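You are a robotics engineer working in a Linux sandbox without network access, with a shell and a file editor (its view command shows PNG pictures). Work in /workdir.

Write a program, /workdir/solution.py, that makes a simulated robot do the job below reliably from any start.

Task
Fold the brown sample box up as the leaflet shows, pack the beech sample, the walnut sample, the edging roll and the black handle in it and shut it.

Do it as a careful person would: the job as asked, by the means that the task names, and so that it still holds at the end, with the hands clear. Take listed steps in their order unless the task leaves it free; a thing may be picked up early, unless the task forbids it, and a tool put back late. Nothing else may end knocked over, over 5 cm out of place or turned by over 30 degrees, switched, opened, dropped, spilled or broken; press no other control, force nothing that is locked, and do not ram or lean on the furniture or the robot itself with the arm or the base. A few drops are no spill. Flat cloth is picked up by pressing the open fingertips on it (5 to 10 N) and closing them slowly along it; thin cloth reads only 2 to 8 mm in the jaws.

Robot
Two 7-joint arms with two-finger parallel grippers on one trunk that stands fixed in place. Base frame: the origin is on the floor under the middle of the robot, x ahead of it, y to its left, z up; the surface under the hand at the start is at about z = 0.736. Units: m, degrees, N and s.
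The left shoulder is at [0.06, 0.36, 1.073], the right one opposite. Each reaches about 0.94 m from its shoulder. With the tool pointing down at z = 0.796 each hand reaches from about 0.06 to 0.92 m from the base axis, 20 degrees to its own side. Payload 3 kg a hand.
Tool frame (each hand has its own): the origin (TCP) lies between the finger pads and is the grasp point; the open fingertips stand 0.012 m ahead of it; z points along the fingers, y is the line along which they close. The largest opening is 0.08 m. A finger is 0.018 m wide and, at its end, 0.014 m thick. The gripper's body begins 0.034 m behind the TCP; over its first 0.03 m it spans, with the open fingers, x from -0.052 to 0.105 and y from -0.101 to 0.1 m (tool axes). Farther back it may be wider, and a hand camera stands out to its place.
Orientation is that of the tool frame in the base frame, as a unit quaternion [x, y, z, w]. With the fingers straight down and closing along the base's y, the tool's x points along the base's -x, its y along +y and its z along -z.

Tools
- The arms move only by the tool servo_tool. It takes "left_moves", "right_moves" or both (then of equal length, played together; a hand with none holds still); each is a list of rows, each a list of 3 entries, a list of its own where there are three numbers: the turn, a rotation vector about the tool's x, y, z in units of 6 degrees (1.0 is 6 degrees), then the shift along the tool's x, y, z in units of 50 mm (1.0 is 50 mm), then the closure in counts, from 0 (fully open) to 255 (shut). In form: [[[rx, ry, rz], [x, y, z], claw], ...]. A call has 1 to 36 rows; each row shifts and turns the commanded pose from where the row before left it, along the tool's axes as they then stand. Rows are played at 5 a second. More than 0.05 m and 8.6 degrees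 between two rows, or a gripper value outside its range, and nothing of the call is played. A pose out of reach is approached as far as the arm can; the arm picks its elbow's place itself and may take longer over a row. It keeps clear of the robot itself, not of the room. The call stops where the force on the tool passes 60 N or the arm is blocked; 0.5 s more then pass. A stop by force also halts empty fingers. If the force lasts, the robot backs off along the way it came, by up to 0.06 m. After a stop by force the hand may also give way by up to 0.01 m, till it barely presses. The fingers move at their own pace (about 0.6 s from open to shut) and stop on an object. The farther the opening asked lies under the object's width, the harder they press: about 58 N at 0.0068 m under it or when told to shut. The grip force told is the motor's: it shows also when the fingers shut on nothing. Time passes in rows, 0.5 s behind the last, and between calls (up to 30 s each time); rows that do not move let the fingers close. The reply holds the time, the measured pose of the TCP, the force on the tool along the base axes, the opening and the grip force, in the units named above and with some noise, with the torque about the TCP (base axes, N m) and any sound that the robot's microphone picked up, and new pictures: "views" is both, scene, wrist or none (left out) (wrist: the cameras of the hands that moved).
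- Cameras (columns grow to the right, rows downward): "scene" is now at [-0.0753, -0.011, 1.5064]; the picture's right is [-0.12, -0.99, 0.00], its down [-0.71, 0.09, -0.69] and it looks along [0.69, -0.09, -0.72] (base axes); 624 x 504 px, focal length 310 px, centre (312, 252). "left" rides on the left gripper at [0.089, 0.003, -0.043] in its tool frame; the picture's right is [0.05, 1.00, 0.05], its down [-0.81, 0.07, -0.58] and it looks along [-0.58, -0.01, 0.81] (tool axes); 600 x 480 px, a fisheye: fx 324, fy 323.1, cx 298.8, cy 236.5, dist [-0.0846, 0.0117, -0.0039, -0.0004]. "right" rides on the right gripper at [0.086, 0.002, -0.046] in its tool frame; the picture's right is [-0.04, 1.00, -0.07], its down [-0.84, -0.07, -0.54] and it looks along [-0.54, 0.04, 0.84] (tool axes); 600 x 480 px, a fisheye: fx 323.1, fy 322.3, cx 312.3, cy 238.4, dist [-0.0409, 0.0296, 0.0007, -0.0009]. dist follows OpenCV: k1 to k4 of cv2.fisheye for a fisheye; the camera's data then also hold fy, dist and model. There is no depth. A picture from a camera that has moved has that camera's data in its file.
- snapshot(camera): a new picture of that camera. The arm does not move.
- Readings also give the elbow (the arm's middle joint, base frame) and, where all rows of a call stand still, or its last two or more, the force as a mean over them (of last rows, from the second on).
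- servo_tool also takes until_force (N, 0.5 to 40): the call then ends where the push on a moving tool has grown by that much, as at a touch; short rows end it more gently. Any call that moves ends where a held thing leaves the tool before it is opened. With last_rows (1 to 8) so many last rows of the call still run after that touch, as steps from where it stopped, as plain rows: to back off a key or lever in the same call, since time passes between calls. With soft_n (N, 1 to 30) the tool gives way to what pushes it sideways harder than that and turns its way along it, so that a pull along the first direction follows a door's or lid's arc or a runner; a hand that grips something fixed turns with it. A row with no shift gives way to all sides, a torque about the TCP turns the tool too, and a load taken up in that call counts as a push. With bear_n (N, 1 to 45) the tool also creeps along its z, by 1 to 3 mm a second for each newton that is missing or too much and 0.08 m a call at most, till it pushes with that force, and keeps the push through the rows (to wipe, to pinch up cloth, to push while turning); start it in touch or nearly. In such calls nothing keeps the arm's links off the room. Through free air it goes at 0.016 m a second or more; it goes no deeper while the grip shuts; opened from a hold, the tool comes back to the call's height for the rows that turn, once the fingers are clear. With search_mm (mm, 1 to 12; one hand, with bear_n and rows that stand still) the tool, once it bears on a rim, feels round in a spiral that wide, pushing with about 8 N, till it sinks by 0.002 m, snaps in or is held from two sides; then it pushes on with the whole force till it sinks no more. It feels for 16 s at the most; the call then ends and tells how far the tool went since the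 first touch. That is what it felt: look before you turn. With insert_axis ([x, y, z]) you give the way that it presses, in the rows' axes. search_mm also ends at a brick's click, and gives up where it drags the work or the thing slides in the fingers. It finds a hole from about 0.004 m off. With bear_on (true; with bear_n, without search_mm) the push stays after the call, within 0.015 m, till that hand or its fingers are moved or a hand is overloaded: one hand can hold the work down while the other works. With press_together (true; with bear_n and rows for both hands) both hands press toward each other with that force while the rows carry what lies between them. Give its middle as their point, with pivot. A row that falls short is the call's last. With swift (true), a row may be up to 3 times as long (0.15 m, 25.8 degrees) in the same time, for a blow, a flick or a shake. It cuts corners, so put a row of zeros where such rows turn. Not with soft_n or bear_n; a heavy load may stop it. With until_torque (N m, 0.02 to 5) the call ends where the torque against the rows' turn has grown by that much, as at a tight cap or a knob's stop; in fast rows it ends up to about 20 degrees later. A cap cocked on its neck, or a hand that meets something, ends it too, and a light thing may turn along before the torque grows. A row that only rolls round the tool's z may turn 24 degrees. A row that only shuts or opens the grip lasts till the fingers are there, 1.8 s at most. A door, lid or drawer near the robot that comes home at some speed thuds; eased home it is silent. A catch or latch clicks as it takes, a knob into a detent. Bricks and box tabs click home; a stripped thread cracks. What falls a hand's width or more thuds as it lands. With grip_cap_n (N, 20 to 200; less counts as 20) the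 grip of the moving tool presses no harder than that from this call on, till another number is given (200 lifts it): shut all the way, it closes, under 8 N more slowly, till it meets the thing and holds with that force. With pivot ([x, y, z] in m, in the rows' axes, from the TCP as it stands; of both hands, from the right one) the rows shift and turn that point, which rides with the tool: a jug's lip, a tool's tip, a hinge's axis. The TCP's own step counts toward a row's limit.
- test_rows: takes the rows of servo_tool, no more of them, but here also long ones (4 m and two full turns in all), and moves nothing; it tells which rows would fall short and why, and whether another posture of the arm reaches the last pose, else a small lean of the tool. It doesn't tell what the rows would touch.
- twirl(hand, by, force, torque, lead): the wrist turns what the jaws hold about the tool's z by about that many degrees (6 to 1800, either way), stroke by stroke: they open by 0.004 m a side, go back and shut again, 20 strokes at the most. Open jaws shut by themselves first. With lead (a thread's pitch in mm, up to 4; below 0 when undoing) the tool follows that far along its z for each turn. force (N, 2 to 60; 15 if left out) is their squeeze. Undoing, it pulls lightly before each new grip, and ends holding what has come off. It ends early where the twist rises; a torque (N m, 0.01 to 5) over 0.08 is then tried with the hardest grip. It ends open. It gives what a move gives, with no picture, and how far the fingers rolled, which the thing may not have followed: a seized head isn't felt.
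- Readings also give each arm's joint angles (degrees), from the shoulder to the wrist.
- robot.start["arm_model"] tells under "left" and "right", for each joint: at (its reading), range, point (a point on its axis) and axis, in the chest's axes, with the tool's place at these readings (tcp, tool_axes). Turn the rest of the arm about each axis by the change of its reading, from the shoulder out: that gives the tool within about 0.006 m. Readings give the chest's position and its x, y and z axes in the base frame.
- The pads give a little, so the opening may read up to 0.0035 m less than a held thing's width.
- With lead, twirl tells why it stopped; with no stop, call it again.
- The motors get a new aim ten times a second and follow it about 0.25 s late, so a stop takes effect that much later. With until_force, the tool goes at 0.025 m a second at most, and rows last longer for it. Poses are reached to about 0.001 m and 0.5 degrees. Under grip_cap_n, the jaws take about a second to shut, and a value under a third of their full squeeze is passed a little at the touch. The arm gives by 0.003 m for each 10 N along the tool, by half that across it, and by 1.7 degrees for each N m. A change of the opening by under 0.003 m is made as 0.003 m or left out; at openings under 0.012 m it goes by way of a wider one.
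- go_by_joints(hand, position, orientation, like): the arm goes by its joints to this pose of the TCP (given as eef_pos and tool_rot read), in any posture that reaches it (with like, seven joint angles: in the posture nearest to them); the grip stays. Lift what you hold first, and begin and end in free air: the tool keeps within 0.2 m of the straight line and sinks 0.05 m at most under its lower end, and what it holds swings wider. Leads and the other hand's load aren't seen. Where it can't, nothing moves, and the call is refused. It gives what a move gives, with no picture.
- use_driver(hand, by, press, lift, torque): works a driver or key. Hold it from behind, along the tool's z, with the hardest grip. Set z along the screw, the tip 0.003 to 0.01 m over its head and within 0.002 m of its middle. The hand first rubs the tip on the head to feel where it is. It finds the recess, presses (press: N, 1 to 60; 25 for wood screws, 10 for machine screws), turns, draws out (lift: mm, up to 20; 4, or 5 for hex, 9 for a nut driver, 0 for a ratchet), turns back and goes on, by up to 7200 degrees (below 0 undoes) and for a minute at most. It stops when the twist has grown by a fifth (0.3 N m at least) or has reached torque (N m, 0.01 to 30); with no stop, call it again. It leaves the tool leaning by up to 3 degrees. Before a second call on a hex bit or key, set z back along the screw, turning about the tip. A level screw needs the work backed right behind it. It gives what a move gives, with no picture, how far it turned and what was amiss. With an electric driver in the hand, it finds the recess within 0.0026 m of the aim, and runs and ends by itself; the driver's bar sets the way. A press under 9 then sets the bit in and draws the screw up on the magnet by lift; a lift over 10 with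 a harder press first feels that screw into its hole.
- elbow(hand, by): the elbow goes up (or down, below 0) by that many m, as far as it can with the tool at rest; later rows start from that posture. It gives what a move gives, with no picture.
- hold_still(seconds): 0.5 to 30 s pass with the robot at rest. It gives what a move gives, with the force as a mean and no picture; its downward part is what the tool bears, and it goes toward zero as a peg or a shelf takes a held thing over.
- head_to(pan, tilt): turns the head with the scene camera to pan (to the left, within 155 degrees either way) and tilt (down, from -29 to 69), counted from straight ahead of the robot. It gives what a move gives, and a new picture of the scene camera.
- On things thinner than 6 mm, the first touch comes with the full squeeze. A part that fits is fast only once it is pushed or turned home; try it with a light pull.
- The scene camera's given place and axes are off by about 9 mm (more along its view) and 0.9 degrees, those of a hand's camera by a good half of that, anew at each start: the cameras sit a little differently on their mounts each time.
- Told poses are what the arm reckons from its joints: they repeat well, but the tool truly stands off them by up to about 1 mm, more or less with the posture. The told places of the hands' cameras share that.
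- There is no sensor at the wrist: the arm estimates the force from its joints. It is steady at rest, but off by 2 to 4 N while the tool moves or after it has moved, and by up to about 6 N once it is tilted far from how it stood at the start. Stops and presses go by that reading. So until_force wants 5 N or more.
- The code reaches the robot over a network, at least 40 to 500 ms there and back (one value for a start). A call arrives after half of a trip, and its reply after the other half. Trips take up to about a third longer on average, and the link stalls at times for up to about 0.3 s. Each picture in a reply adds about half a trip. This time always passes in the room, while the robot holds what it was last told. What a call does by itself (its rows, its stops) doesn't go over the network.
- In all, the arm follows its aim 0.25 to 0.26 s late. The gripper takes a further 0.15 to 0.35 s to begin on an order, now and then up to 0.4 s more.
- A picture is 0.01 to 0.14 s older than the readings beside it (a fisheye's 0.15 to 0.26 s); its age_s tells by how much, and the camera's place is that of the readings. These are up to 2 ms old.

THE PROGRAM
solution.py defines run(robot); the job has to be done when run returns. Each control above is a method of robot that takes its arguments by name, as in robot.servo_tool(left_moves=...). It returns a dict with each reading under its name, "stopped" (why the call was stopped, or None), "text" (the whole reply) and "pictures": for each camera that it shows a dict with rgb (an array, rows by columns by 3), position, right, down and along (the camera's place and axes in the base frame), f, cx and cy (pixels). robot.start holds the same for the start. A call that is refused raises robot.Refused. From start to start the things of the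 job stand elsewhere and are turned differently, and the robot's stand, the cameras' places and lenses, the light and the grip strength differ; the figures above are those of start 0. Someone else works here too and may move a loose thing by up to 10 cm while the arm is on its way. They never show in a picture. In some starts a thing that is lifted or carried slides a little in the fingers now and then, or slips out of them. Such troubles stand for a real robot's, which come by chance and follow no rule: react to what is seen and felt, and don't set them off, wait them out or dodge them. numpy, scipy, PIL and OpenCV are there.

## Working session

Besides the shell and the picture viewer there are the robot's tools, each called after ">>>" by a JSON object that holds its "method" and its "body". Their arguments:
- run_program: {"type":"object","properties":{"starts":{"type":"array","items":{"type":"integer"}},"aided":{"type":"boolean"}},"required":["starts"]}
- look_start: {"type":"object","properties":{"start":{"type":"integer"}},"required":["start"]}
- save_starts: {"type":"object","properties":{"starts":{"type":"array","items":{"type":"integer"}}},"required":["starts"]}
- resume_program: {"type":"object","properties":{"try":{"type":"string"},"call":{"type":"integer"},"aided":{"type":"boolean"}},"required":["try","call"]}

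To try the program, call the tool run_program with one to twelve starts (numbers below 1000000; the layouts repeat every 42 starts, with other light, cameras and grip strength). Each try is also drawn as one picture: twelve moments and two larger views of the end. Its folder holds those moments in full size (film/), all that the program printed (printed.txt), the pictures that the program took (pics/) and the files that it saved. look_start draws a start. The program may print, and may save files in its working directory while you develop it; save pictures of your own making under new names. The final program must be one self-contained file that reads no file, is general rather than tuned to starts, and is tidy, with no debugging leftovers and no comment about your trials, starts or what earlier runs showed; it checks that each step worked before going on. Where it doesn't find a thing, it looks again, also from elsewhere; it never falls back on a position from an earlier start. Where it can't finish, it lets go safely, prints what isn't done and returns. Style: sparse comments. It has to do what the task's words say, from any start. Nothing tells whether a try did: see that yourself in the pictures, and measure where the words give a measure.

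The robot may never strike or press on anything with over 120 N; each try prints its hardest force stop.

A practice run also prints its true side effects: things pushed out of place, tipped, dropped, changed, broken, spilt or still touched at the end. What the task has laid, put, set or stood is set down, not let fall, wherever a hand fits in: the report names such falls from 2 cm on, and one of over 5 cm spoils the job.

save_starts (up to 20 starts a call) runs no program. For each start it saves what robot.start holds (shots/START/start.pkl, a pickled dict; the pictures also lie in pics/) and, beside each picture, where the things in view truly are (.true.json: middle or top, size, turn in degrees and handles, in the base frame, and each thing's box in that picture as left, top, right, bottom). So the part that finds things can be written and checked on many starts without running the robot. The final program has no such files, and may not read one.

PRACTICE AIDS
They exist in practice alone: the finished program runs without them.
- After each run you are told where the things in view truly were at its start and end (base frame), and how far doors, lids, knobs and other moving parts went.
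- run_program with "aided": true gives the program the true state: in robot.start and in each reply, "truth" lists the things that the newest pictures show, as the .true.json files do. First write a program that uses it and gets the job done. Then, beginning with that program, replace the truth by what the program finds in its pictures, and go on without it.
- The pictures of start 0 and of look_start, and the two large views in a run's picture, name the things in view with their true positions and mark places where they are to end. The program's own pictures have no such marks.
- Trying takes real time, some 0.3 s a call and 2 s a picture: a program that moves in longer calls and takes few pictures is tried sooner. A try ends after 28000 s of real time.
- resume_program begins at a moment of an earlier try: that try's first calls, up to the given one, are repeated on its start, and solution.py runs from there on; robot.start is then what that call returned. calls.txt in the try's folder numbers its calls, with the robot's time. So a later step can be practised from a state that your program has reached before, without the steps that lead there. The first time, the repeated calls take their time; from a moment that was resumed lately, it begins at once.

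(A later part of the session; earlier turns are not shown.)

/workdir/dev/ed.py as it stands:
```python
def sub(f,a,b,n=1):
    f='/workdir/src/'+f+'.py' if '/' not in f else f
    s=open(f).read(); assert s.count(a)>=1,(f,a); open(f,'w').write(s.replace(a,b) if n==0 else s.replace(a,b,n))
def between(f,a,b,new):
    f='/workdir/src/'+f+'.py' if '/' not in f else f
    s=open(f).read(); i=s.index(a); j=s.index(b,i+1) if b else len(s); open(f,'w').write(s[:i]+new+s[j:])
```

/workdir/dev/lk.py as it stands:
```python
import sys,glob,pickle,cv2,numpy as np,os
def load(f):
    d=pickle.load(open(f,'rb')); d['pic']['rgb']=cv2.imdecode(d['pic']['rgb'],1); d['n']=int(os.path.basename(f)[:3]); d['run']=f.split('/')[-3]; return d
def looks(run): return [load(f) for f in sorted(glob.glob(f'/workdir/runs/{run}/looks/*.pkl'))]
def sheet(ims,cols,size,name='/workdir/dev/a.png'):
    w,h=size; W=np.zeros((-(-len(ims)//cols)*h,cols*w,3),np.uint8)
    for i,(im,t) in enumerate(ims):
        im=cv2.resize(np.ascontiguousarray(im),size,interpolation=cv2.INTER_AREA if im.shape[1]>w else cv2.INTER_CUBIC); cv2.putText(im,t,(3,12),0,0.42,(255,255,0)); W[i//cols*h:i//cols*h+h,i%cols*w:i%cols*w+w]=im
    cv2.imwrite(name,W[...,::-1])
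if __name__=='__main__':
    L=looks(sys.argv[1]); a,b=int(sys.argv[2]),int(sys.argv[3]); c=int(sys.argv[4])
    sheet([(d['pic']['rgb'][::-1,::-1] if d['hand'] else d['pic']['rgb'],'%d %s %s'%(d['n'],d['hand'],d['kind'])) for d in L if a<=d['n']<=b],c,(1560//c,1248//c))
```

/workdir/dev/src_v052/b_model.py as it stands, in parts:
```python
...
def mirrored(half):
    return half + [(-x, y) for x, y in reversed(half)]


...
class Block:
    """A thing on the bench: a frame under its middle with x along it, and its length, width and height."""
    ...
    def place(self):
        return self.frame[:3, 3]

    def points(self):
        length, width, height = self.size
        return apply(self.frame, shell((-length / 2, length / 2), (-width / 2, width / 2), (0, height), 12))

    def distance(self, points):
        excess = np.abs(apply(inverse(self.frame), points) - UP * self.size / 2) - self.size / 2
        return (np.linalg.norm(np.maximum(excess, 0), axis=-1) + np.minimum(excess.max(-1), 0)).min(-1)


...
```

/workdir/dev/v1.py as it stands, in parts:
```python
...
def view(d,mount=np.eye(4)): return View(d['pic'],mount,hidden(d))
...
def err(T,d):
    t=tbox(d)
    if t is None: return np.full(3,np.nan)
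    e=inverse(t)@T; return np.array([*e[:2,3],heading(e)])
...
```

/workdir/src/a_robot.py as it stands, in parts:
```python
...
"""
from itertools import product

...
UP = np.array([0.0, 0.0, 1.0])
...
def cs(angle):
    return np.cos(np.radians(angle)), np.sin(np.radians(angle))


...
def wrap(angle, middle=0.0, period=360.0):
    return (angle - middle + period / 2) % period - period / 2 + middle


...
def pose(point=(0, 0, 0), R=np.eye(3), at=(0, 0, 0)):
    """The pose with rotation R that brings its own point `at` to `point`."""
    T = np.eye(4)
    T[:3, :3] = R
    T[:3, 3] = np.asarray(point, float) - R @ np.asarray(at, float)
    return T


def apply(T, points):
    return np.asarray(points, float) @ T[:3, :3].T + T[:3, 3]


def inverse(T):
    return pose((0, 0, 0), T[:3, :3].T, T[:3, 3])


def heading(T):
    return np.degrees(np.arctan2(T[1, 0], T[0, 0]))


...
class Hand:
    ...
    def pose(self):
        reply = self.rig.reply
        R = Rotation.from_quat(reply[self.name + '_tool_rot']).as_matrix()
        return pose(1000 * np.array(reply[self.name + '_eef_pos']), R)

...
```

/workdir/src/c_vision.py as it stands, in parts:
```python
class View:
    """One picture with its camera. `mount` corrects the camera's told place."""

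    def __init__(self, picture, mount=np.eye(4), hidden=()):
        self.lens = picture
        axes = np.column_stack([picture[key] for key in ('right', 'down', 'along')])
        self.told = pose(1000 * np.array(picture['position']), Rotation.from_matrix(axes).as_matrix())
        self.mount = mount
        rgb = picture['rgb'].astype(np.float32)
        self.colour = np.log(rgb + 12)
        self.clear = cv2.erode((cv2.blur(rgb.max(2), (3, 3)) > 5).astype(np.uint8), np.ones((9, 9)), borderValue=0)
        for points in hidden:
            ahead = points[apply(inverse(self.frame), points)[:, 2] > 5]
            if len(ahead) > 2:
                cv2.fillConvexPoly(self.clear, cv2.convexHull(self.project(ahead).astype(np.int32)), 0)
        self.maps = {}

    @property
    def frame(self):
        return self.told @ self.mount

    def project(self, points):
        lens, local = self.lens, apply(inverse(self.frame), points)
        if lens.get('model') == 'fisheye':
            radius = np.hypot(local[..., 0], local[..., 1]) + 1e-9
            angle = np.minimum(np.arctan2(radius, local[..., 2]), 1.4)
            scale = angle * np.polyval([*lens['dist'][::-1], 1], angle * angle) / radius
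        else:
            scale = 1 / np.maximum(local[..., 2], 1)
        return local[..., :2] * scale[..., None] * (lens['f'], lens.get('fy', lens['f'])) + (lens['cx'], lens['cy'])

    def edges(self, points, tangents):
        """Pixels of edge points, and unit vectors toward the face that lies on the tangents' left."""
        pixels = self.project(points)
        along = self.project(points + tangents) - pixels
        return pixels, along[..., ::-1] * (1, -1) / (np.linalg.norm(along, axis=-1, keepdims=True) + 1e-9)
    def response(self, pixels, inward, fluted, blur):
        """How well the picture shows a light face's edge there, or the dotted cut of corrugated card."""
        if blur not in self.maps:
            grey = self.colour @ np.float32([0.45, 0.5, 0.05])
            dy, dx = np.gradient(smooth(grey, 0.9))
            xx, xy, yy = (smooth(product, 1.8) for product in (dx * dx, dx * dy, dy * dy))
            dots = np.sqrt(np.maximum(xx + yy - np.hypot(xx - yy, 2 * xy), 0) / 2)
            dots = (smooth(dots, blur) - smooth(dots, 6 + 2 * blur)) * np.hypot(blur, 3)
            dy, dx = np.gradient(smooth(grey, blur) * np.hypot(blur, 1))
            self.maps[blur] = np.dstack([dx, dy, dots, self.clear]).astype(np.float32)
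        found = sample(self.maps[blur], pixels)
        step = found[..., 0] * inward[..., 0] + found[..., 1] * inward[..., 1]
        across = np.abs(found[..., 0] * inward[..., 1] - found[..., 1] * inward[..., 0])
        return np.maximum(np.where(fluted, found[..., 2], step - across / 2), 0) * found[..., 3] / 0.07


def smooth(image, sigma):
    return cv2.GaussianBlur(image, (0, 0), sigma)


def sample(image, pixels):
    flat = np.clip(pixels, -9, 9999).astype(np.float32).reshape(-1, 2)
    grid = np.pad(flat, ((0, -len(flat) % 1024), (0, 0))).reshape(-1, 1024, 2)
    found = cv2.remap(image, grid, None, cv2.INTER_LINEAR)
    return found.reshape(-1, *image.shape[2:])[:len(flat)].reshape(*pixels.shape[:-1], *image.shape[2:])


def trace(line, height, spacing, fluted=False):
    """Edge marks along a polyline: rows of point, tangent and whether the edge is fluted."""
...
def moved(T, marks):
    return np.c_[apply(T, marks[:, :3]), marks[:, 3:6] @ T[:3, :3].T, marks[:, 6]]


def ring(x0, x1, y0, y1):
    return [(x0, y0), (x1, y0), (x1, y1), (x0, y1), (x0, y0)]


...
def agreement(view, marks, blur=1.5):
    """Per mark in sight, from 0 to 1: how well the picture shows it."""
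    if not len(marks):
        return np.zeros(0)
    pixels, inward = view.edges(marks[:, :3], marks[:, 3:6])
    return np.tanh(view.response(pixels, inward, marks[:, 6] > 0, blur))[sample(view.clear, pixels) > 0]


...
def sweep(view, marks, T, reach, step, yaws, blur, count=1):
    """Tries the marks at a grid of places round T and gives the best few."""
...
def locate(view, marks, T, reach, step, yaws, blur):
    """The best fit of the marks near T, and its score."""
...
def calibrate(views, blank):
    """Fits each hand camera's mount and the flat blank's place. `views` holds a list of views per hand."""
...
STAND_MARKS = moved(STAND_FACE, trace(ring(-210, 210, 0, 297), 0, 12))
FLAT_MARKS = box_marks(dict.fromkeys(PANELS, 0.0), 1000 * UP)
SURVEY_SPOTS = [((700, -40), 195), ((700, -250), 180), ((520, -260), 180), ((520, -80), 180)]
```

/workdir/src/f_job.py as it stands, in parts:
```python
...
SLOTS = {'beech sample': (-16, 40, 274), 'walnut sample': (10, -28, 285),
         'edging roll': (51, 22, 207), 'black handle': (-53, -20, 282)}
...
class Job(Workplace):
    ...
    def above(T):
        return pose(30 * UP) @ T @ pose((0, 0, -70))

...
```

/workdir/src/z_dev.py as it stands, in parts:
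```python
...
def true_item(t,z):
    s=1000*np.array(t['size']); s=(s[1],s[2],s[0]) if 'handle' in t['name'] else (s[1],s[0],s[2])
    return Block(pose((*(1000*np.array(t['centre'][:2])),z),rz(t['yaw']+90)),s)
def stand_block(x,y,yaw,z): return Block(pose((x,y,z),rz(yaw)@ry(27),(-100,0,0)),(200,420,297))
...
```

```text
truly, at the start (base frame, m): brown sample box middle [0.664, 0.164, 0.736], turned 49.0 degrees; beech sample middle [0.64, -0.154, 0.744], turned 100.0 degrees; brown sample box inside top [0.662, 0.165, 0.738], turned 49.0 degrees; walnut sample middle [0.859, -0.021, 0.744], turned -130.0 degrees; edging roll middle [0.636, -0.044, 0.744], turned -147.0 degrees; black handle middle [0.759, -0.015, 0.744], turned -48.0 degrees; brown sample box back wall middle [0.584, 0.234, 0.736], turned to 0.0 degrees (shut 90.0, open 0.0); brown sample box right back ear middle [0.657, 0.317, 0.736], turned to 0.0 degrees (shut 90.0, open 0.0); brown sample box left back ear middle [0.511, 0.15, 0.736], turned to 0.0 degrees (shut 90.0, open 0.0); brown sample box lid middle [0.507, 0.3, 0.736], turned to 0.0 degrees (shut 90.0, open 0.0); brown sample box right side middle [0.737, 0.248, 0.736], turned to -0.0 degrees (shut 90.0, open 0.0); brown sample box left side middle [0.591, 0.08, 0.736], turned to 0.0 degrees (shut 90.0, open 0.0); brown sample box right lid wing middle [0.571, 0.378, 0.736], turned to 0.0 degrees (shut 90.0, open 0.0); brown sample box left lid wing middle [0.439, 0.226, 0.736], turned to 0.0 degrees (shut 90.0, open 0.0); aerial coupler middle [0.606, -0.434, 0.753], turned -85.0 degrees; large grommet cover middle [0.677, -0.439, 0.752], turned -85.0 degrees
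truly, at the end (base frame, m): brown sample box middle [0.539, 0.108, 0.736], turned 99.0 degrees; beech sample middle [0.64, -0.154, 0.744], turned 100.0 degrees; brown sample box inside top [0.538, 0.108, 0.738], turned 99.0 degrees; walnut sample middle [0.791, -0.125, 0.744], turned -179.0 degrees; edging roll middle [0.54, -0.126, 0.744], turned 149.0 degrees; black handle middle [0.724, -0.099, 0.741], turned 134.0 degrees; brown sample box left side middle [0.553, 0.023, 0.761], turned to 90.4 degrees (shut 90.0, open 0.0); brown sample box left back ear middle [0.454, -0.006, 0.761], turned to -29.2 degrees (shut 90.0, open 0.0); brown sample box right front ear middle [0.627, 0.222, 0.761], turned to -23.8 degrees (shut 90.0, open 0.0); brown sample box right side middle [0.526, 0.194, 0.761], turned to 89.3 degrees (shut 90.0, open 0.0); brown sample box left front ear middle [0.657, 0.025, 0.761], turned to -29.2 degrees (shut 90.0, open 0.0); brown sample box back wall middle [0.434, 0.092, 0.736], turned to 0.0 degrees (shut 90.0, open 0.0); brown sample box right back ear middle [0.422, 0.189, 0.761], turned to -23.8 degrees (shut 90.0, open 0.0); brown sample box left lid wing middle [0.347, -0.024, 0.736], turned to 0.0 degrees (shut 90.0, open 0.0); brown sample box front wall middle [0.644, 0.125, 0.736], turned to 0.1 degrees (shut 90.0, open 0.0); brown sample box wall top middle [0.672, 0.129, 0.736], turned to -0.0 degrees (shut 90.0, open 0.0)
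truly, parts that move: brown sample box back wall turns from 90 (shut) to 0 (open) degrees: 0 at the start, -0.5 to 0 on the way, 0 at the end; brown sample box right back ear turns from 90 (shut) to 0 (open) degrees: 0 at the start, -47.3 to 0.2 on the way, -23.8 at the end; brown sample box left back ear turns from 90 (shut) to 0 (open) degrees: 0 at the start, -55.8 to 0 on the way, -29.2 at the end; brown sample box lid turns from 90 (shut) to 0 (open) degrees: 0 at the start, 0 to 0.1 on the way, -0 at the end; brown sample box right side turns from 90 (shut) to 0 (open) degrees: -0 at the start, -0 to 151.4 on the way, 89.3 at the end; brown sample box left side turns from 90 (shut) to 0 (open) degrees: 0 at the start, 0 to 153.8 on the way, 90.4 at the end; brown sample box right lid wing turns from 90 (shut) to 0 (open) degrees: 0 at the start, 0 to 0 on the way, 0 at the end; brown sample box left lid wing turns from 90 (shut) to 0 (open) degrees: 0 at the start, 0 to 0 on the way, 0 at the end

start 23: the program ran to its end; ended at 254 s after 139 calls; force stops 0; side effects: none; picture: runs/054_start23/film.png
truly, at the start (base frame, m): brown sample box middle [0.71, 0.0, 0.74], turned -14.0 degrees; beech sample middle [0.53, -0.37, 0.748], turned 174.0 degrees; brown sample box inside top [0.711, 0.001, 0.742], turned -14.0 degrees; walnut sample middle [0.707, -0.428, 0.748], turned 120.0 degrees; edging roll middle [0.775, -0.347, 0.749], turned 97.0 degrees; black handle middle [0.628, -0.273, 0.744], turned 62.0 degrees; brown sample box left side middle [0.603, 0.028, 0.74], turned to 0.0 degrees (shut 90.0, open 0.0); brown sample box left back ear middle [0.629, 0.13, 0.74], turned to 0.0 degrees (shut 90.0, open 0.0);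 brown sample box left front ear middle [0.576, -0.077, 0.74], turned to -0.0 degrees (shut 90.0, open 0.0); brown sample box back wall middle [0.737, 0.103, 0.74], turned to -0.0 degrees (shut 90.0, open 0.0); brown sample box front wall middle [0.684, -0.103, 0.74], turned to -0.0 degrees (shut 90.0, open 0.0); brown sample box wall top middle [0.677, -0.13, 0.74], turned to -0.0 degrees (shut 90.0, open 0.0); brown sample box left lid wing middle [0.665, 0.229, 0.74], turned to 0.0 degrees (shut 90.0, open 0.0); brown sample box inner wall middle [0.67, -0.157, 0.74], turned to 0.0 degrees (shut 90.0, open 0.0); aerial coupler middle [0.572, -0.65, 0.757], turned -92.0 degrees; brown sample box lid middle [0.762, 0.2, 0.74], turned to 0.0 degrees (shut 90.0, open 0.0)
truly, at the end (base frame, m): brown sample box middle [0.54, 0.109, 0.74], turned 99.0 degrees; beech sample middle [0.53, -0.37, 0.748], turned 174.0 degrees; brown sample box inside top [0.539, 0.109, 0.742], turned 99.0 degrees; walnut sample middle [0.707, -0.428, 0.748], turned 120.0 degrees; edging roll middle [0.775, -0.347, 0.749], turned 97.0 degrees; black handle middle [0.628, -0.273, 0.744], turned 62.0 degrees; brown sample box left side middle [0.555, 0.024, 0.765], turned to 90.1 degrees (shut 90.0, open 0.0); brown sample box left back ear middle [0.457, -0.008, 0.765], turned to -32.9 degrees (shut 90.0, open 0.0); brown sample box right front ear middle [0.628, 0.224, 0.764], turned to -23.6 degrees (shut 90.0, open 0.0); brown sample box right side middle [0.526, 0.195, 0.765], turned to 89.2 degrees (shut 90.0, open 0.0); brown sample box left front ear middle [0.659, 0.025, 0.765], turned to -32.8 degrees (shut 90.0, open 0.0); brown sample box back wall middle [0.436, 0.092, 0.74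], turned to 0.1 degrees (shut 90.0, open 0.0); brown sample box left lid wing middle [0.349, -0.025, 0.74], turned to 0.0 degrees (shut 90.0, open 0.0); brown sample box right back ear middle [0.422, 0.189, 0.764], turned to -23.6 degrees (shut 90.0, open 0.0); brown sample box front wall middle [0.645, 0.127, 0.74], turned to 0.1 degrees (shut 90.0, open 0.0); brown sample box wall top middle [0.673, 0.131, 0.74], turned to 0.0 degrees (shut 90.0, open 0.0)
truly, parts that move: brown sample box left side turns from 90 (shut) to 0 (open) degrees: 0 at the start, 0 to 155.7 on the way, 90.1 at the end; brown sample box left back ear turns from 90 (shut) to 0 (open) degrees: 0 at the start, -62 to 0 on the way, -32.9 at the end; brown sample box left front ear turns from 90 (shut) to 0 (open) degrees: -0 at the start, -62.1 to -0 on the way, -32.8 at the end; brown sample box back wall turns from 90 (shut) to 0 (open) degrees: -0 at the start, -0.5 to 0.2 on the way, 0.1 at the end; brown sample box front wall turns from 90 (shut) to 0 (open) degrees: -0 at the start, -0 to 0.1 on the way, 0.1 at the end; brown sample box wall top turns from 90 (shut) to 0 (open) degrees: -0 at the start, -0 to -0 on the way, 0 at the end; brown sample box left lid wing turns from 90 (shut) to 0 (open) degrees: 0 at the start, 0 to 0 on the way, 0 at the end; brown sample box inner wall turns from 90 (shut) to 0 (open) degrees: 0 at the start, 0 to 0 on the way, 0 at the end

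start 25: the program ran to its end; ended at 316 s after 155 calls; force stops 0; side effects: none; picture: runs/054_start25/film.png
truly, at the start (base frame, m): brown sample box middle [0.663, 0.19, 0.738], turned -3.0 degrees; beech sample middle [0.528, -0.047, 0.745], turned -48.0 degrees; brown sample box inside top [0.663, 0.192, 0.739], turned -3.0 degrees; walnut sample middle [0.661, -0.295, 0.745], turned 111.0 degrees; edging roll middle [0.784, -0.119, 0.745], turned -170.0 degrees; black handle middle [0.597, -0.173, 0.742], turned -88.0 degrees; brown sample box front wall middle [0.657, 0.084, 0.738], turned to -0.0 degrees (shut 90.0, open 0.0); brown sample box left side middle [0.552, 0.196, 0.738], turned to 0.0 degrees (shut 90.0, open 0.0); brown sample box wall top middle [0.655, 0.056, 0.738], turned to -0.0 degrees (shut 90.0, open 0.0); brown sample box left front ear middle [0.546, 0.089, 0.738], turned to -0.0 degrees (shut 90.0, open 0.0); brown sample box right side middle [0.774, 0.184, 0.738], turned to 0.0 degrees (shut 90.0, open 0.0); brown sample box back wall middle [0.668, 0.296, 0.738], turned to -0.0 degrees (shut 90.0, open 0.0); brown sample box inner wall middle [0.654, 0.029, 0.738], turned to 0.0 degrees (shut 90.0, open 0.0); brown sample box right front ear middle [0.768, 0.077, 0.738], turned to -0.0 degrees (shut 90.0, open 0.0); brown sample box left back ear middle [0.558, 0.302, 0.738], turned to 0.0 degrees (shut 90.0, open 0.0); leaflet middle [0.906, 0.222, 0.869], turned -86.0 degrees
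truly, at the end (base frame, m): brown sample box middle [0.54, 0.11, 0.738], turned 100.0 degrees; beech sample middle [0.48, -0.154, 0.745], turned -90.0 degrees; brown sample box inside top [0.538, 0.109, 0.739], turned 100.0 degrees; walnut sample middle [0.661, -0.295, 0.745], turned 111.0 degrees; edging roll middle [0.784, -0.119, 0.745], turned -170.0 degrees; black handle middle [0.597, -0.173, 0.742], turned -88.0 degrees; brown sample box left side middle [0.554, 0.025, 0.762], turned to 90.9 degrees (shut 90.0, open 0.0); brown sample box left back ear middle [0.458, -0.008, 0.762], turned to -35.3 degrees (shut 90.0, open 0.0); brown sample box right front ear middle [0.625, 0.226, 0.763], turned to -30.8 degrees (shut 90.0, open 0.0); brown sample box right side middle [0.526, 0.194, 0.762], turned to 91.3 degrees (shut 90.0, open 0.0); brown sample box left front ear middle [0.658, 0.025, 0.762], turned to -35.2 degrees (shut 90.0, open 0.0); brown sample box back wall middle [0.435, 0.092, 0.738], turned to 0.0 degrees (shut 90.0, open 0.0); brown sample box right back ear middle [0.423, 0.191, 0.762], turned to -30.8 degrees (shut 90.0, open 0.0); brown sample box left lid wing middle [0.349, -0.025, 0.738], turned to 0.1 degrees (shut 90.0, open 0.0); brown sample box front wall middle [0.645, 0.127, 0.738], turned to 0.0 degrees (shut 90.0, open 0.0); brown sample box wall top middle [0.672, 0.132, 0.738], turned to 0.0 degrees (shut 90.0, open 0.0)
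truly, parts that move: brown sample box front wall turns from 90 (shut) to 0 (open) degrees: -0 at the start, -0 to 0.1 on the way, 0 at the end; brown sample box left side turns from 90 (shut) to 0 (open) degrees: 0 at the start, 0 to 156.7 on the way, 90.9 at the end; brown sample box wall top turns from 90 (shut) to 0 (open) degrees: -0 at the start, -0 to -0 on the way, 0 at the end; brown sample box left front ear turns from 90 (shut) to 0 (open) degrees: -0 at the start, -65.3 to -0 on the way, -35.2 at the end; brown sample box right side turns from 90 (shut) to 0 (open) degrees: 0 at the start, 0 to 154.5 on the way, 91.3 at the end; brown sample box back wall turns from 90 (shut) to 0 (open) degrees: -0 at the start, -0.4 to -0 on the way, 0 at the end; brown sample box inner wall turns from 90 (shut) to 0 (open) degrees: 0 at the start, 0 to 0 on the way, 0 at the end; brown sample box right front ear turns from 90 (shut) to 0 (open) degrees: -0 at the start, -58 to 0.1 on the way, -30.8 at the end

start 31: the program ran to its end; ended at 369 s after 184 calls; force stops 0; side effects: none; picture: runs/054_start31/film.png
truly, at the start (base frame, m): brown sample box middle [0.585, 0.226, 0.732], turned 132.0 degrees; beech sample middle [0.586, -0.101, 0.74], turned 32.0 degrees; brown sample box inside top [0.583, 0.225, 0.734], turned 132.0 degrees; walnut sample middle [0.839, -0.223, 0.74], turned -91.0 degrees; edging roll middle [0.586, -0.192, 0.741], turned 72.0 degrees; black handle middle [0.656, 0.006, 0.737], turned 70.0 degrees; brown sample box back wall middle [0.505, 0.155, 0.732], turned to -0.0 degrees (shut 90.0, open 0.0); brown sample box right side middle [0.511, 0.309, 0.732], turned to 0.0 degrees (shut 90.0, open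 0.0); brown sample box right back ear middle [0.432, 0.239, 0.732], turned to 0.0 degrees (shut 90.0, open 0.0); brown sample box front wall middle [0.664, 0.296, 0.732], turned to -0.0 degrees (shut 90.0, open 0.0); brown sample box left side middle [0.658, 0.143, 0.732], turned to 0.0 degrees (shut 90.0, open 0.0); brown sample box right front ear middle [0.591, 0.38, 0.732], turned to -0.0 degrees (shut 90.0, open 0.0); brown sample box left back ear middle [0.579, 0.072, 0.732], turned to 0.0 degrees (shut 90.0, open 0.0); brown sample box lid middle [0.43, 0.088, 0.732], turned to 0.0 degrees (shut 90.0, open 0.0); brown sample box right lid wing middle [0.36, 0.161, 0.732], turned to 0.0 degrees (shut 90.0, open 0.0); brown sample box wall top middle [0.685, 0.315, 0.732], turned to -0.0 degrees (shut 90.0, open 0.0)
truly, at the end (base frame, m): brown sample box middle [0.538, 0.109, 0.732], turned 100.0 degrees; beech sample middle [0.66, -0.124, 0.74], turned -45.0 degrees; brown sample box inside top [0.537, 0.108, 0.734], turned 100.0 degrees; walnut sample middle [0.78, -0.215, 0.74], turned -90.0 degrees; edging roll middle [0.586, -0.192, 0.741], turned 72.0 degrees; black handle middle [0.76, -0.086, 0.737], turned 90.0 degrees; brown sample box left side middle [0.553, 0.023, 0.757], turned to 89.4 degrees (shut 90.0, open 0.0); brown sample box left back ear middle [0.453, -0.005, 0.757], turned to -23.1 degrees (shut 90.0, open 0.0); brown sample box right front ear middle [0.624, 0.224, 0.757], turned to -25.9 degrees (shut 90.0, open 0.0); brown sample box right side middle [0.523, 0.194, 0.757], turned to 90.0 degrees (shut 90.0, open 0.0); brown sample box left front ear middle [0.658, 0.03, 0.757], turned to -23.1 degrees (shut 90.0, open 0.0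); brown sample box back wall middle [0.433, 0.09, 0.732], turned to 0.0 degrees (shut 90.0, open 0.0); brown sample box right back ear middle [0.42, 0.188, 0.757], turned to -25.9 degrees (shut 90.0, open 0.0); brown sample box left lid wing middle [0.348, -0.027, 0.732], turned to 0.1 degrees (shut 90.0, open 0.0); brown sample box front wall middle [0.643, 0.127, 0.732], turned to 0.0 degrees (shut 90.0, open 0.0); brown sample box wall top middle [0.67, 0.131, 0.732], turned to -0.0 degrees (shut 90.0, open 0.0)
truly, parts that move: brown sample box back wall turns from 90 (shut) to 0 (open) degrees: -0 at the start, -0.3 to -0 on the way, 0 at the end; brown sample box right side turns from 90 (shut) to 0 (open) degrees: 0 at the start, 0 to 152.3 on the way, 90 at the end; brown sample box right back ear turns from 90 (shut) to 0 (open) degrees: 0 at the start, -50.5 to 0.2 on the way, -25.9 at the end; brown sample box front wall turns from 90 (shut) to 0 (open) degrees: -0 at the start, -0 to -0 on the way, 0 at the end; brown sample box left side turns from 90 (shut) to 0 (open) degrees: 0 at the start, 0 to 151.5 on the way, 89.4 at the end; brown sample box right front ear turns from 90 (shut) to 0 (open) degrees: -0 at the start, -50.6 to 0.1 on the way, -25.9 at the end; brown sample box left back ear turns from 90 (shut) to 0 (open) degrees: 0 at the start, -47.3 to 0 on the way, -23.1 at the end; brown sample box lid turns from 90 (shut) to 0 (open) degrees: 0 at the start, 0 to 0.2 on the way, -0 at the end
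```

```bash
cd /workdir && dev/p 12 | grep -v "^ *!\? *1[2-6] \(box\|look\)" | cut -c1-170
```

```text
== /workdir/runs/054_start5
0 ing the things c56 t86 0.91 z -0.3 [-1.4 -1.7 -2.2]
1 making room c58 t91
  ! 63 look err [ 2.2 -2.1 -2.2] 0.92
2 cing the blank c64 t98
  ! 68 look err [-0.4 -4.  -2.3] 0.90
   75 box moved [-6.4 -5.5] -0.1
  ! 75 look err [-4.2 -8.8 -2.3] 0.89
  ! 91 look err [-4.5 -8.8 -2.6] 0.81
  ! 103 look err [-0.9 -5.2 -2.3] 0.79
   110 box moved [8.3 9.5] -0.0
  ! 110 look err [ 5.9  6.5 -2.2] 0.85
  ! 126 look err [ 5.9  5.5 -2.2] 0.79
3 ding the sides c130 t230 body(16, 88) grips(7, 119)
real 233
== /workdir/runs/054_start8
0 ing the things c53 t101 0.91 z 0.8 [-0.3 -0.8  0.1]
   101 black handle moved 6
1 making room c104 t192
2 cing the blank c110 t200
3 ding the sides c190 t376 body(15, 116) arms(39, 144)
real 366
== /workdir/runs/054_start9
0 ing the things c55 t84 0.92 z 0.4 [-0.3 -0.8  0.1]
1 making room c63 t98
FAILED the beech sample is not between the fingers
real 84
== /workdir/runs/054_start13
0 ing the things c56 t84 0.91 z 0.2 [ 1.9 -0.3  0.5]
1 making room c91 t137
2 cing the blank c97 t143
  ! 156 look err [ 2.1 -1.9  0.5] 0.73
3 ding the sides c160 t269 body(15, 104)
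real 271
== /workdir/runs/054_start14
  no grasp black handle
0 ing the things c52 t87 0.91 z 0.5 [-0.4 -1.1  0.4]
1 making room c104 t180 stand(13, 91)
2 cing the blank c111 t189
3 ding the sides c176 t338 body(15, 134) arms(21, 135)
real 333
== /workdir/runs/054_start15
0 ing the things c54 t76 0.89 z 0.3 [-0.2 -0.4  0.7]
1 making room c62 t89
FAILED the edging roll is not between the fingers
real 78
== /workdir/runs/054_start17
0 ing the things c57 t115 0.91 z 0.0 [ 0.5 -1.5 -0.3]
1 making room c108 t213 q5(-112, 69)
2 cing the blank c114 t222
3 ding the sides c176 t377 body(13, 136) arms(23, 130)
real 345
== /workdir/runs/054_start18
0 ing the things c14 t23
FAILED the box is not where it should be
real 26
== /workdir/runs/054_start21
0 ing the things c54 t88 0.90 z 0.0 [0.2 0.7 0.6]
   70 walnut sample moved 11
1 making room c106 t184
2 cing the blank c112 t190
3 ding the sides c184 t335 body(15, 135)
real 339
== /workdir/runs/054_start23
0 ing the things c57 t89 0.91 z -0.6 [-0.3  0.  -0.1]
1 making room c59 t95
   75 box moved [-48.5  31.4] -0.3
2 cing the blank c76 t117
3 ding the sides c139 t253 body(14, 99) arms(27, 93)
real 263
== /workdir/runs/054_start25
0 ing the things c56 t100 0.84 z -0.5 [-0.3 -1.3  0.2]
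1 making room c75 t135
2 cing the blank c92 t163
3 ding the sides c155 t314 body(14, 99) stand(15, 98) arms(35, 109)
real 303
== /workdir/runs/054_start31
0 ing the things c60 t114 0.91 z 0.1 [ 0.4 -1.3  0.2]
1 making room c113 t210
2 cing the blank c119 t219
  ! 145 look err [-1.8 -2.9 -0.6] 0.77
  ! 165 look err [ 0.8 -3.3  0.1] 0.86
  ! 180 look err [ 1.6 -3.4  0.1] 0.74
3 ding the sides c184 t367 body(16, 125)
real 330
```

```bash
cd /workdir && cat > dev/v3.py <<'E'
import sys; sys.path.insert(0,'/workdir/dev')
from v1 import *
RUNS=[os.path.basename(r) for r in sorted(glob.glob('/workdir/runs/05[34]_*')) if 'start18' not in r]
def data(r):
    f='/tmp/data_%s.pkl'%r; L=looks(r)
    if not os.path.exists(f):
        H=[d for d in L if d['stage']=='finding the things' and d['kind'] in('hover','look')]
        B=[d for d in L if d['kind']=='find_item'][0]['box']
        V={h:[v for v in [view(d) for d in H if d['hand']==h] if len(agreement(v,moved(B,FLAT_MARKS)))>70] for h in ('left','right')}
        B,c=calibrate(V,B); print(r,[len(v) for v in V.values()],err(B,H[0]),'%.2f'%c)
        pickle.dump((B,{h:V[h][0].mount for h in V}),open(f,'wb'))
    B,M=pickle.load(open(f,'rb'))
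    for d in L: d['mount']=M.get(d['hand'],np.eye(4))
    return L,B
if __name__=='__main__':
    ims=[]
    X,Y=np.meshgrid(np.arange(980,400,-1.8),np.arange(170,-530,-1.8),indexing='ij')
    for r in RUNS:
        L,B=data(r); acc=0; w=1e-20
        for d in L:
            if d['kind']=='hover' and d['hand']=='right':
                v=view(d,d['mount']); P=np.dstack([X,Y,X*0+B[2,3]+17]); p=v.project(P); k=(sample(v.clear,p)/np.linalg.norm(P-v.frame[:3,3],axis=2)**4)[...,None]
                acc=acc+sample(v.colour,p)*k; w=w+k
        im=np.exp(acc/w)-12; ims.append((np.clip(im*120/np.median(im),0,255).astype(np.uint8),r))
    sheet(ims[:12],4,X.shape[::-1])
E
python3 dev/v3.py
```

```text
053_start1 [3, 5] [-0.3 -0.1  0.1] 0.87
053_start2 [3, 5] [-0.8 -0.7 -0. ] 0.84
053_start4 [3, 6] [-0.  -0.5 -0.1] 0.86
054_start13 [3, 6] [ 1.1 -1.1  0.1] 0.82
054_start14 [3, 4] [ 0.2 -0.9  0.1] 0.89
054_start15 [3, 6] [ 0.9 -0.9  0.1] 0.85
054_start17 [3, 6] [ 0.5 -1.3 -0.1] 0.76
054_start21 [3, 6] [-0.3  0.   0.1] 0.74
054_start23 [3, 6] [ 0.2 -0.4  0. ] 0.84
054_start25 [3, 6] [-0.4 -1.3  0.1] 0.66
054_start31 [3, 5] [ 0.2 -1.5 -0. ] 0.88
054_start5 [3, 6] [-0.6 -0.4 -0.1] 0.91
054_start8 [3, 5] [-0.3 -1.1 -0. ] 0.83
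054_start9 [3, 5] [-0.2 -0.9  0.1] 0.75
```

View /workdir/dev/a.png

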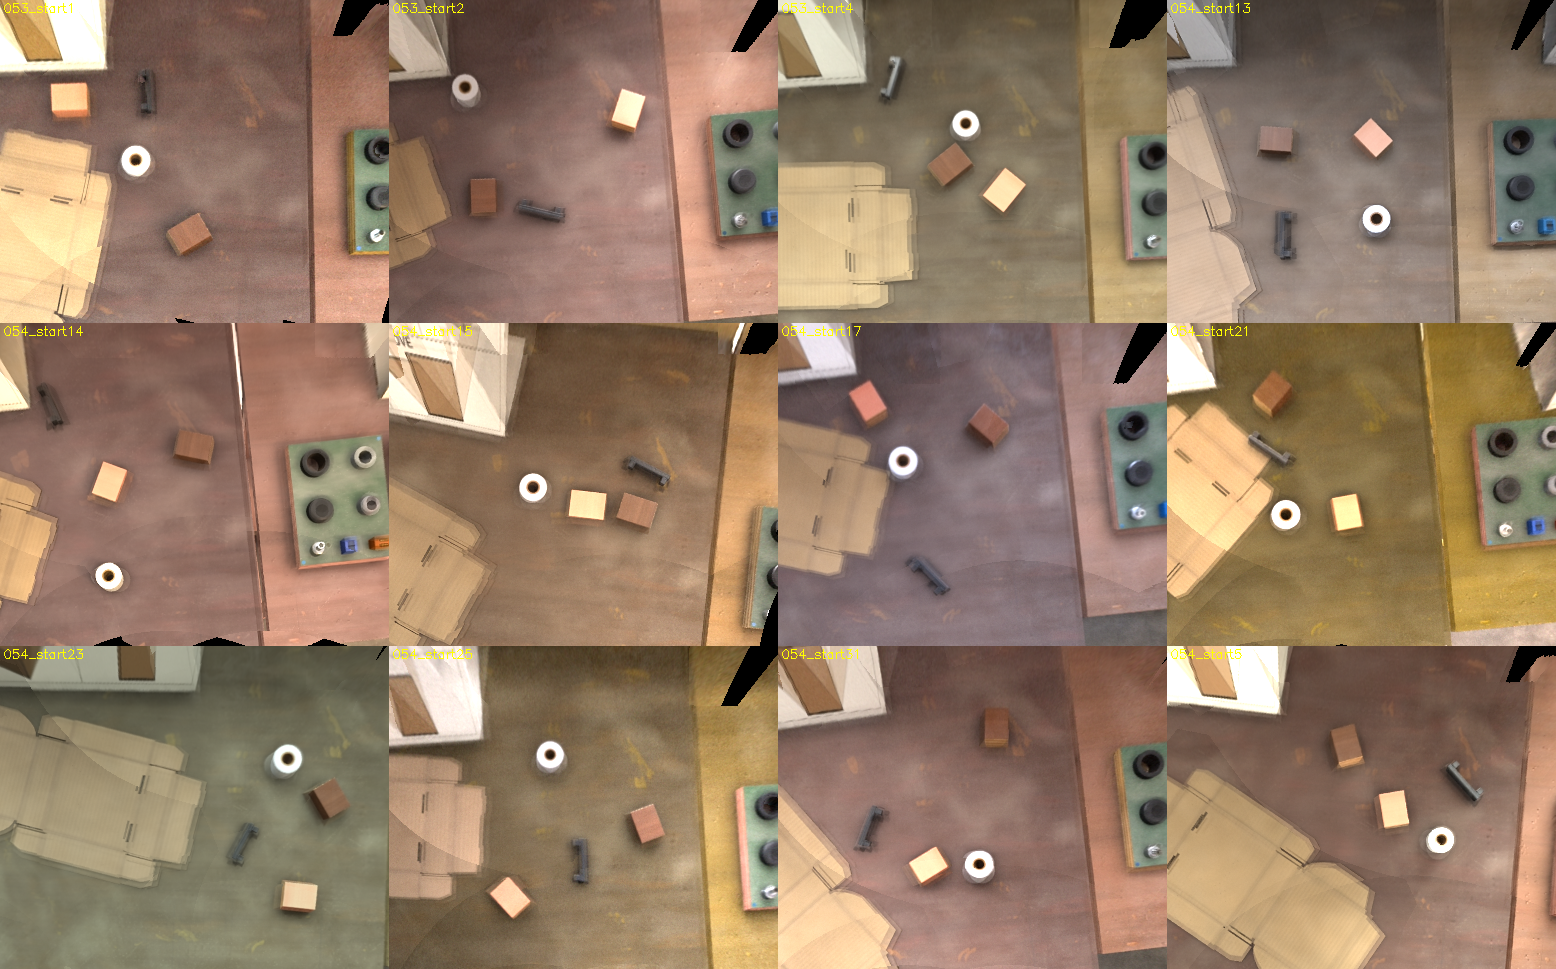

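```bash
cd /workdir && cat > /tmp/a.py <<'E'
import sys; sys.path.insert(0,'/workdir/dev')
from v3 import *
X,Y=np.meshgrid(np.arange(-55,55,1.),np.arange(55,-55,-1.)); rows={n:[] for n in SLOTS}
for r in RUNS:
    L,B=data(r)
    for n in SLOTS:
        best=None
        for d in L:
            if d['kind']!='find_item': continue
            it=true_item(d['T'][n],B[2,3]); dist=np.linalg.norm(d['poses'][d['hand']][0][:2,3]-it.place[:2])
            if best is None or dist<best[0]-5: best=(dist,d,it)
        _,d,it=best; v=view(d,d['mount']); im=sample(v.lens['rgb'],v.project(apply(it.frame,np.dstack([X,Y,X*0+it.size[2]]))))
        rows[n].append((np.clip(im*110./np.median(im),0,255).astype(np.uint8),'%.0f %.0f %.0f'%tuple(it.size)))
sheet(sum(rows.values(),[]),14,(112,112))
E
python3 /tmp/a.py
```

```text
(no output)
```

View /workdir/dev/a.png

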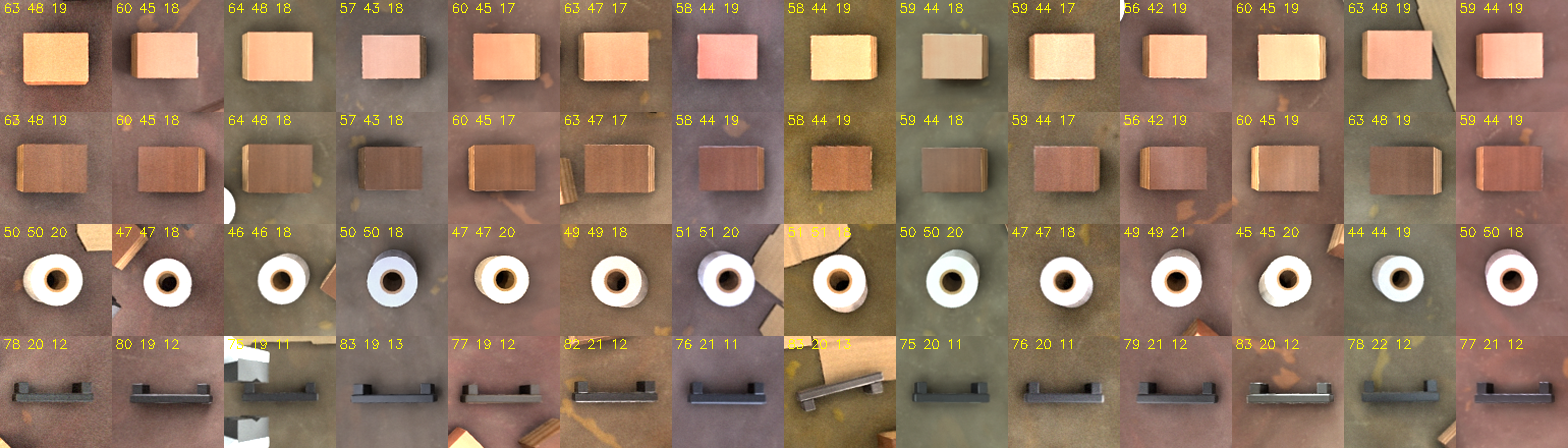

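```bash
cd /workdir && python3 - <<'E'
import sys; sys.path.insert(0,'dev')
from ed import *
V='c_vision'
sub(V,'''camera's told place."""

''','''camera's told place."""

    tone = (0.45, 0.5, 0.05)

''')
sub(V,"np.float32([0.45, 0.5, 0.05])","np.float32(self.tone)")
sub(V,"    def project(self, points):",'''    @property
    def eye(self):
        return self.frame[:3, 3]

    def toned(self, tone):
        """The same view with other weights for red, green and blue."""
        view = copy(self)
        view.tone, view.maps = tone, {}
        return view

    def project(self, points):''')
sub(V,"def smooth(",'''class Plan(View):
    """Views merged into one picture of the bench from straight above."""

    def __init__(self, views, height):
        grid = np.stack(np.meshgrid(np.arange(260, 1080, 2), np.arange(600, -640, -2), [height]), -1)[:, :, 0]
        total, weights = 0, 1e-6
        for view in views:
            pixels = view.project(grid)
            weight = sample(view.clear, pixels) * (300 / np.linalg.norm(grid - view.eye, axis=2)) ** 4
            total, weights = total + sample(view.colour, pixels) * weight[..., None], weights + weight
        self.colour = (total / weights[..., None]).astype(np.float32)
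        self.clear = cv2.erode((weights > 0.03).astype(np.uint8), np.ones((9, 9)))
        self.maps = {}

    def project(self, points):
        return (points[..., :2] - (260, 600)) / (2, -2)


def smooth(''')
sub('a_robot',"from itertools","from copy import copy\nfrom itertools")
s=open('src/c_vision.py').read(); i=s.index('SURVEY_SPOTS'); open('src/c_vision.py','w').write(s[:i])
open('src/d_items.py','w').write('''

# Usual size of each item, and the colour weights that make it look lighter than what it lies on.
ITEMS = {'beech sample': ((60, 45, 18), (1.6, -0.8, 0)), 'walnut sample': ((60, 45, 18), (2.8, -2.6, -0.6)),
         'edging roll': ((48, 48, 19.5), (-0.3, 0, 0.8)), 'black handle': ((80, 20, 12), (-2.2, 0, 1.2))}
SURVEY_SPOTS = [((700, -40), 195), ((700, -250), 180), ((520, -260), 180), ((520, -80), 180)]


def item_marks(name, size, eye=None):
    """The edges of an item's top, and of its foot on the sides that face the eye."""
    length, width, height = size
    if name == 'edging roll':
        circle = np.column_stack(cs(np.arange(0, 361, 15))) * length / 2
        lines = [circle, 0.46 * circle[::-2]]
    elif name == 'black handle':
        outline = mirrored([(40, -10), (40, -2), (37, -2), (37, 10), (26, 10), (26, -2)])
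        lines = [np.array(outline + outline[:1]) * (length / 80, 1)]
    else:
        lines = [ring(-length / 2, length / 2, -width / 2, width / 2)]
    marks = np.concatenate([trace(line, height, 5) for line in lines])
    if eye is None or name == 'edging roll':
        return marks
    facing = np.sum(np.cross(marks[:, 3:6], UP) * (eye - marks[:, :3]), axis=1) > 0.15 * eye[2]
    return np.r_[marks, marks[facing] * (1, 1, 0, 1, 1, 1, 1)]


def fit_item(view, name, frame, reach, swing):
    """The item's best fit in a toned view within `reach` and `swing` of a frame, and its score."""
    usual, eye, results = np.array(ITEMS[name][0]), view.eye, []
    yaws = [0] if name == 'edging roll' else np.arange(-swing, swing + 1, 7.5)
    frame = sweep(view, item_marks(name, usual, apply(inverse(frame), eye)), frame, reach, 3, yaws, 2.5)[0]
    for scale in (0.93, 0.97, 1, 1.035, 1.07):
        size = usual * (scale, scale, 1)
        marks = item_marks(name, size, apply(inverse(frame), eye))
        T = sweep(view, marks, frame, 4, 1, (-4, -2, 0, 2, 4), 1.5)[0]
        results.append((Block(T, size), agreement(view, moved(T, marks)).sum() / len(marks)))
    return max(results, key=lambda result: result[1])


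def in_sight(view, place, margin=45):
    round_it = place + margin * np.column_stack([*cs(np.arange(0, 360, 45)), np.zeros(8)])
    return sample(view.clear, view.project(round_it)).all() and np.linalg.norm(place - view.eye) < 480


def search_item(views, plan, name, height, allowed):
    """The item's best fit anywhere on the bench where `allowed` says it can be, and its score."""
    usual, tone = ITEMS[name]
    views, results = [view.toned(tone) for view in views], [(None, 0.0)]
    yaws = np.arange(0, {'edging roll': 1, 'black handle': 360}.get(name, 180), 12)
    for T in sweep(plan.toned(tone), item_marks(name, usual)[::2], pose((670, -150, height)), 410, 5, yaws, 1.5, 25):
        nearest = sorted((view for view in views if in_sight(view, T[:3, 3])),
                         key=lambda view: np.linalg.norm(view.eye - T[:3, 3]))[:2]
        if nearest and allowed(T[:3, 3]) and len(results) < 9:
            fits = [fit_item(view, name, T, 6, 7.5) for view in nearest]
            apart = np.linalg.norm(fits[0][0].place - fits[-1][0].place)
            results.append((fits[0][0], np.mean([score for _, score in fits]) - 0.02 * max(0, apart - 4)))
    ALL[:] = results
    return max(results, key=lambda result: result[1])
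ALL=[]
''')
E
dev/build; cat > dev/v4.py <<'E'
import sys; sys.path.insert(0,'/workdir/dev')
from v3 import *
def ierr(b,t,n):
    e=inverse(t.frame)@b.frame; return np.array([*e[:2,3],0 if 'roll' in n else wrap(heading(e),0,360 if 'handle' in n else 180),b.size[0]-t.size[0]])
if __name__=='__main__':
  for r in RUNS:
    L,B=data(r); H=[d for d in L if d['kind']=='hover' and d['hand']=='right' and d['stage']=='finding the things']; V=[view(d,d['mount']) for d in H]
    t0=time.time(); plan=Plan(V,B[2,3]+16); T=[d for d in L if d['stage']=='finding the things'][-1]['T']
    S,_=locate(view(L[0]),STAND_MARKS,pose((850,150,B[2,3])),300,12,np.arange(-12,13,4),2.0); st=stand_block(*S[:2,3],heading(S),B[2,3]); out=r[4:]
    for n in ITEMS:
        t=true_item(T[n],B[2,3]); b,s=search_item(V,plan,n,B[2,3],lambda p:st.distance(p[None])>5)
        wrong=max([(sc,bb.place[:2].round()) for bb,sc in ALL[1:] if np.linalg.norm(bb.place-t.place)>25]+[(0,'')],key=lambda x:x[0])
        out+=' | %s %.2f/%.2f %s'%(n[:2],s,wrong[0],ierr(b,t,n).round().astype(int))+(str(wrong[1]) if wrong[0]>s-.2 else '')
    print(out,'%.0fs'%(time.time()-t0))
E
python3 dev/v4.py
```

```text
start1 | be 0.94/0.84 [ 0  1  0 -1][ 561. -170.] | wa 0.71/0.57 [ 1 -1 -1 -1][ 712. -514.] | ed 0.98/0.46 [0 0 0 1] | bl 0.66/0.66 [-302 -420  -91    8][ 545. -527.] 6s
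start2 | be 0.95/0.84 [-1  0  0  0][629.   1.] | wa 0.71/0.56 [ 2  1 -2  2][ 739. -453.] | ed 0.94/0.86 [-1  2  0  1][ 749. -545.] | bl 0.75/0.64 [ 0 -4 -1 -2][ 585. -559.] 6s
start4 | be 0.99/0.83 [ 1 -1 -1  0][ 685. -137.] | wa 0.81/0.53 [ 1  2 -1  0] | ed 0.99/0.58 [2 1 0 2] | bl 0.67/0.55 [-10  -5  -2   3][ 707. -489.] 6s
start13 | be 0.95/0.70 [-1 -1  0 -1] | wa 0.65/0.60 [ 1  2 -2  3][ 565. -557.] | ed 0.99/0.77 [ 1 -1  0  0] | bl 0.74/0.63 [ 4  1  0 -5][ 874. -547.] 6s
start14 | be 0.98/0.66 [ 1  1 -1  2] | wa 0.57/0.53 [0 2 2 0][ 739. -541.] | ed 0.99/0.68 [1 0 0 1] | bl 0.79/0.59 [-2  0  1 -3] 5s
start15 | be 0.99/0.83 [ 0 -1  1  1][ 644. -276.] | wa 0.59/0.59 [269  47  56  -7][ 605. -546.] | ed 0.99/0.32 [-1 -2  0  2] | bl 0.77/0.59 [ 1  7  2 -2][ 966. -344.] 5s
start17 | be 0.98/0.77 [0 0 0 0] | wa 0.81/0.74 [ 3 -1 -1  4][839.   8.] | ed 0.98/0.80 [0 0 0 0][ 807. -558.] | bl 0.84/0.67 [-1  2  0 -2][ 641. -565.] 5s
start21 | be 0.99/0.74 [ 0 -1  0  0] | wa 0.65/0.56 [-2  1  0 -2][ 765. -429.] | ed 0.99/0.75 [-1  1  0  0] | bl 0.73/0.61 [  -5    2 -164   -5][849. 148.] 6s
start23 | be 0.96/0.73 [-1  1  0 -1] | wa 0.78/0.49 [ 0 -2  0 -1] | ed 0.98/0.37 [-1 -2  0  1] | bl 0.68/0.58 [ 1  0  0 -1][894. -62.] 6s
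start25 | be 0.98/0.91 [-1 -1  0 -1][ 661. -294.] | wa 0.61/0.59 [ 2 -2 -1  1][ 691. -514.] | ed 0.98/0.38 [0 0 0 1] | bl 0.76/0.64 [-4  4  0 -2][795. 129.] 6s
start31 | be 0.98/0.47 [-1 -1  0  0] | wa 0.69/0.63 [ 0 -1  3  2][ 767. -494.] | ed 0.99/0.50 [-2 -2  0  2] | bl 0.75/0.64 [ 1  1  0 -1][ 773. -481.] 6s
start5 | be 0.99/0.77 [0 0 1 0] | wa 0.59/0.59 [-433  317   68   -2][304.  42.] | ed 0.99/0.43 [0 1 0 2] | bl 0.75/0.54 [ 1 -6 -2 -3] 5s
start8 | be 0.98/0.78 [ 0  0  0 -1] | wa 0.67/0.53 [ 1 -2  1  1][462. -79.] | ed 0.99/0.82 [0 0 0 1][ 653. -537.] | bl 0.68/0.61 [8 8 3 0][1030. -351.] 6s
start9 | be 0.99/0.78 [ 0  1  1 -1] | wa 0.84/0.71 [ 0  0  0 -1][506. -48.] | ed 0.99/0.76 [-1  1  0  1] | bl 0.84/0.64 [-1 -2 -2 -3] 6s
```

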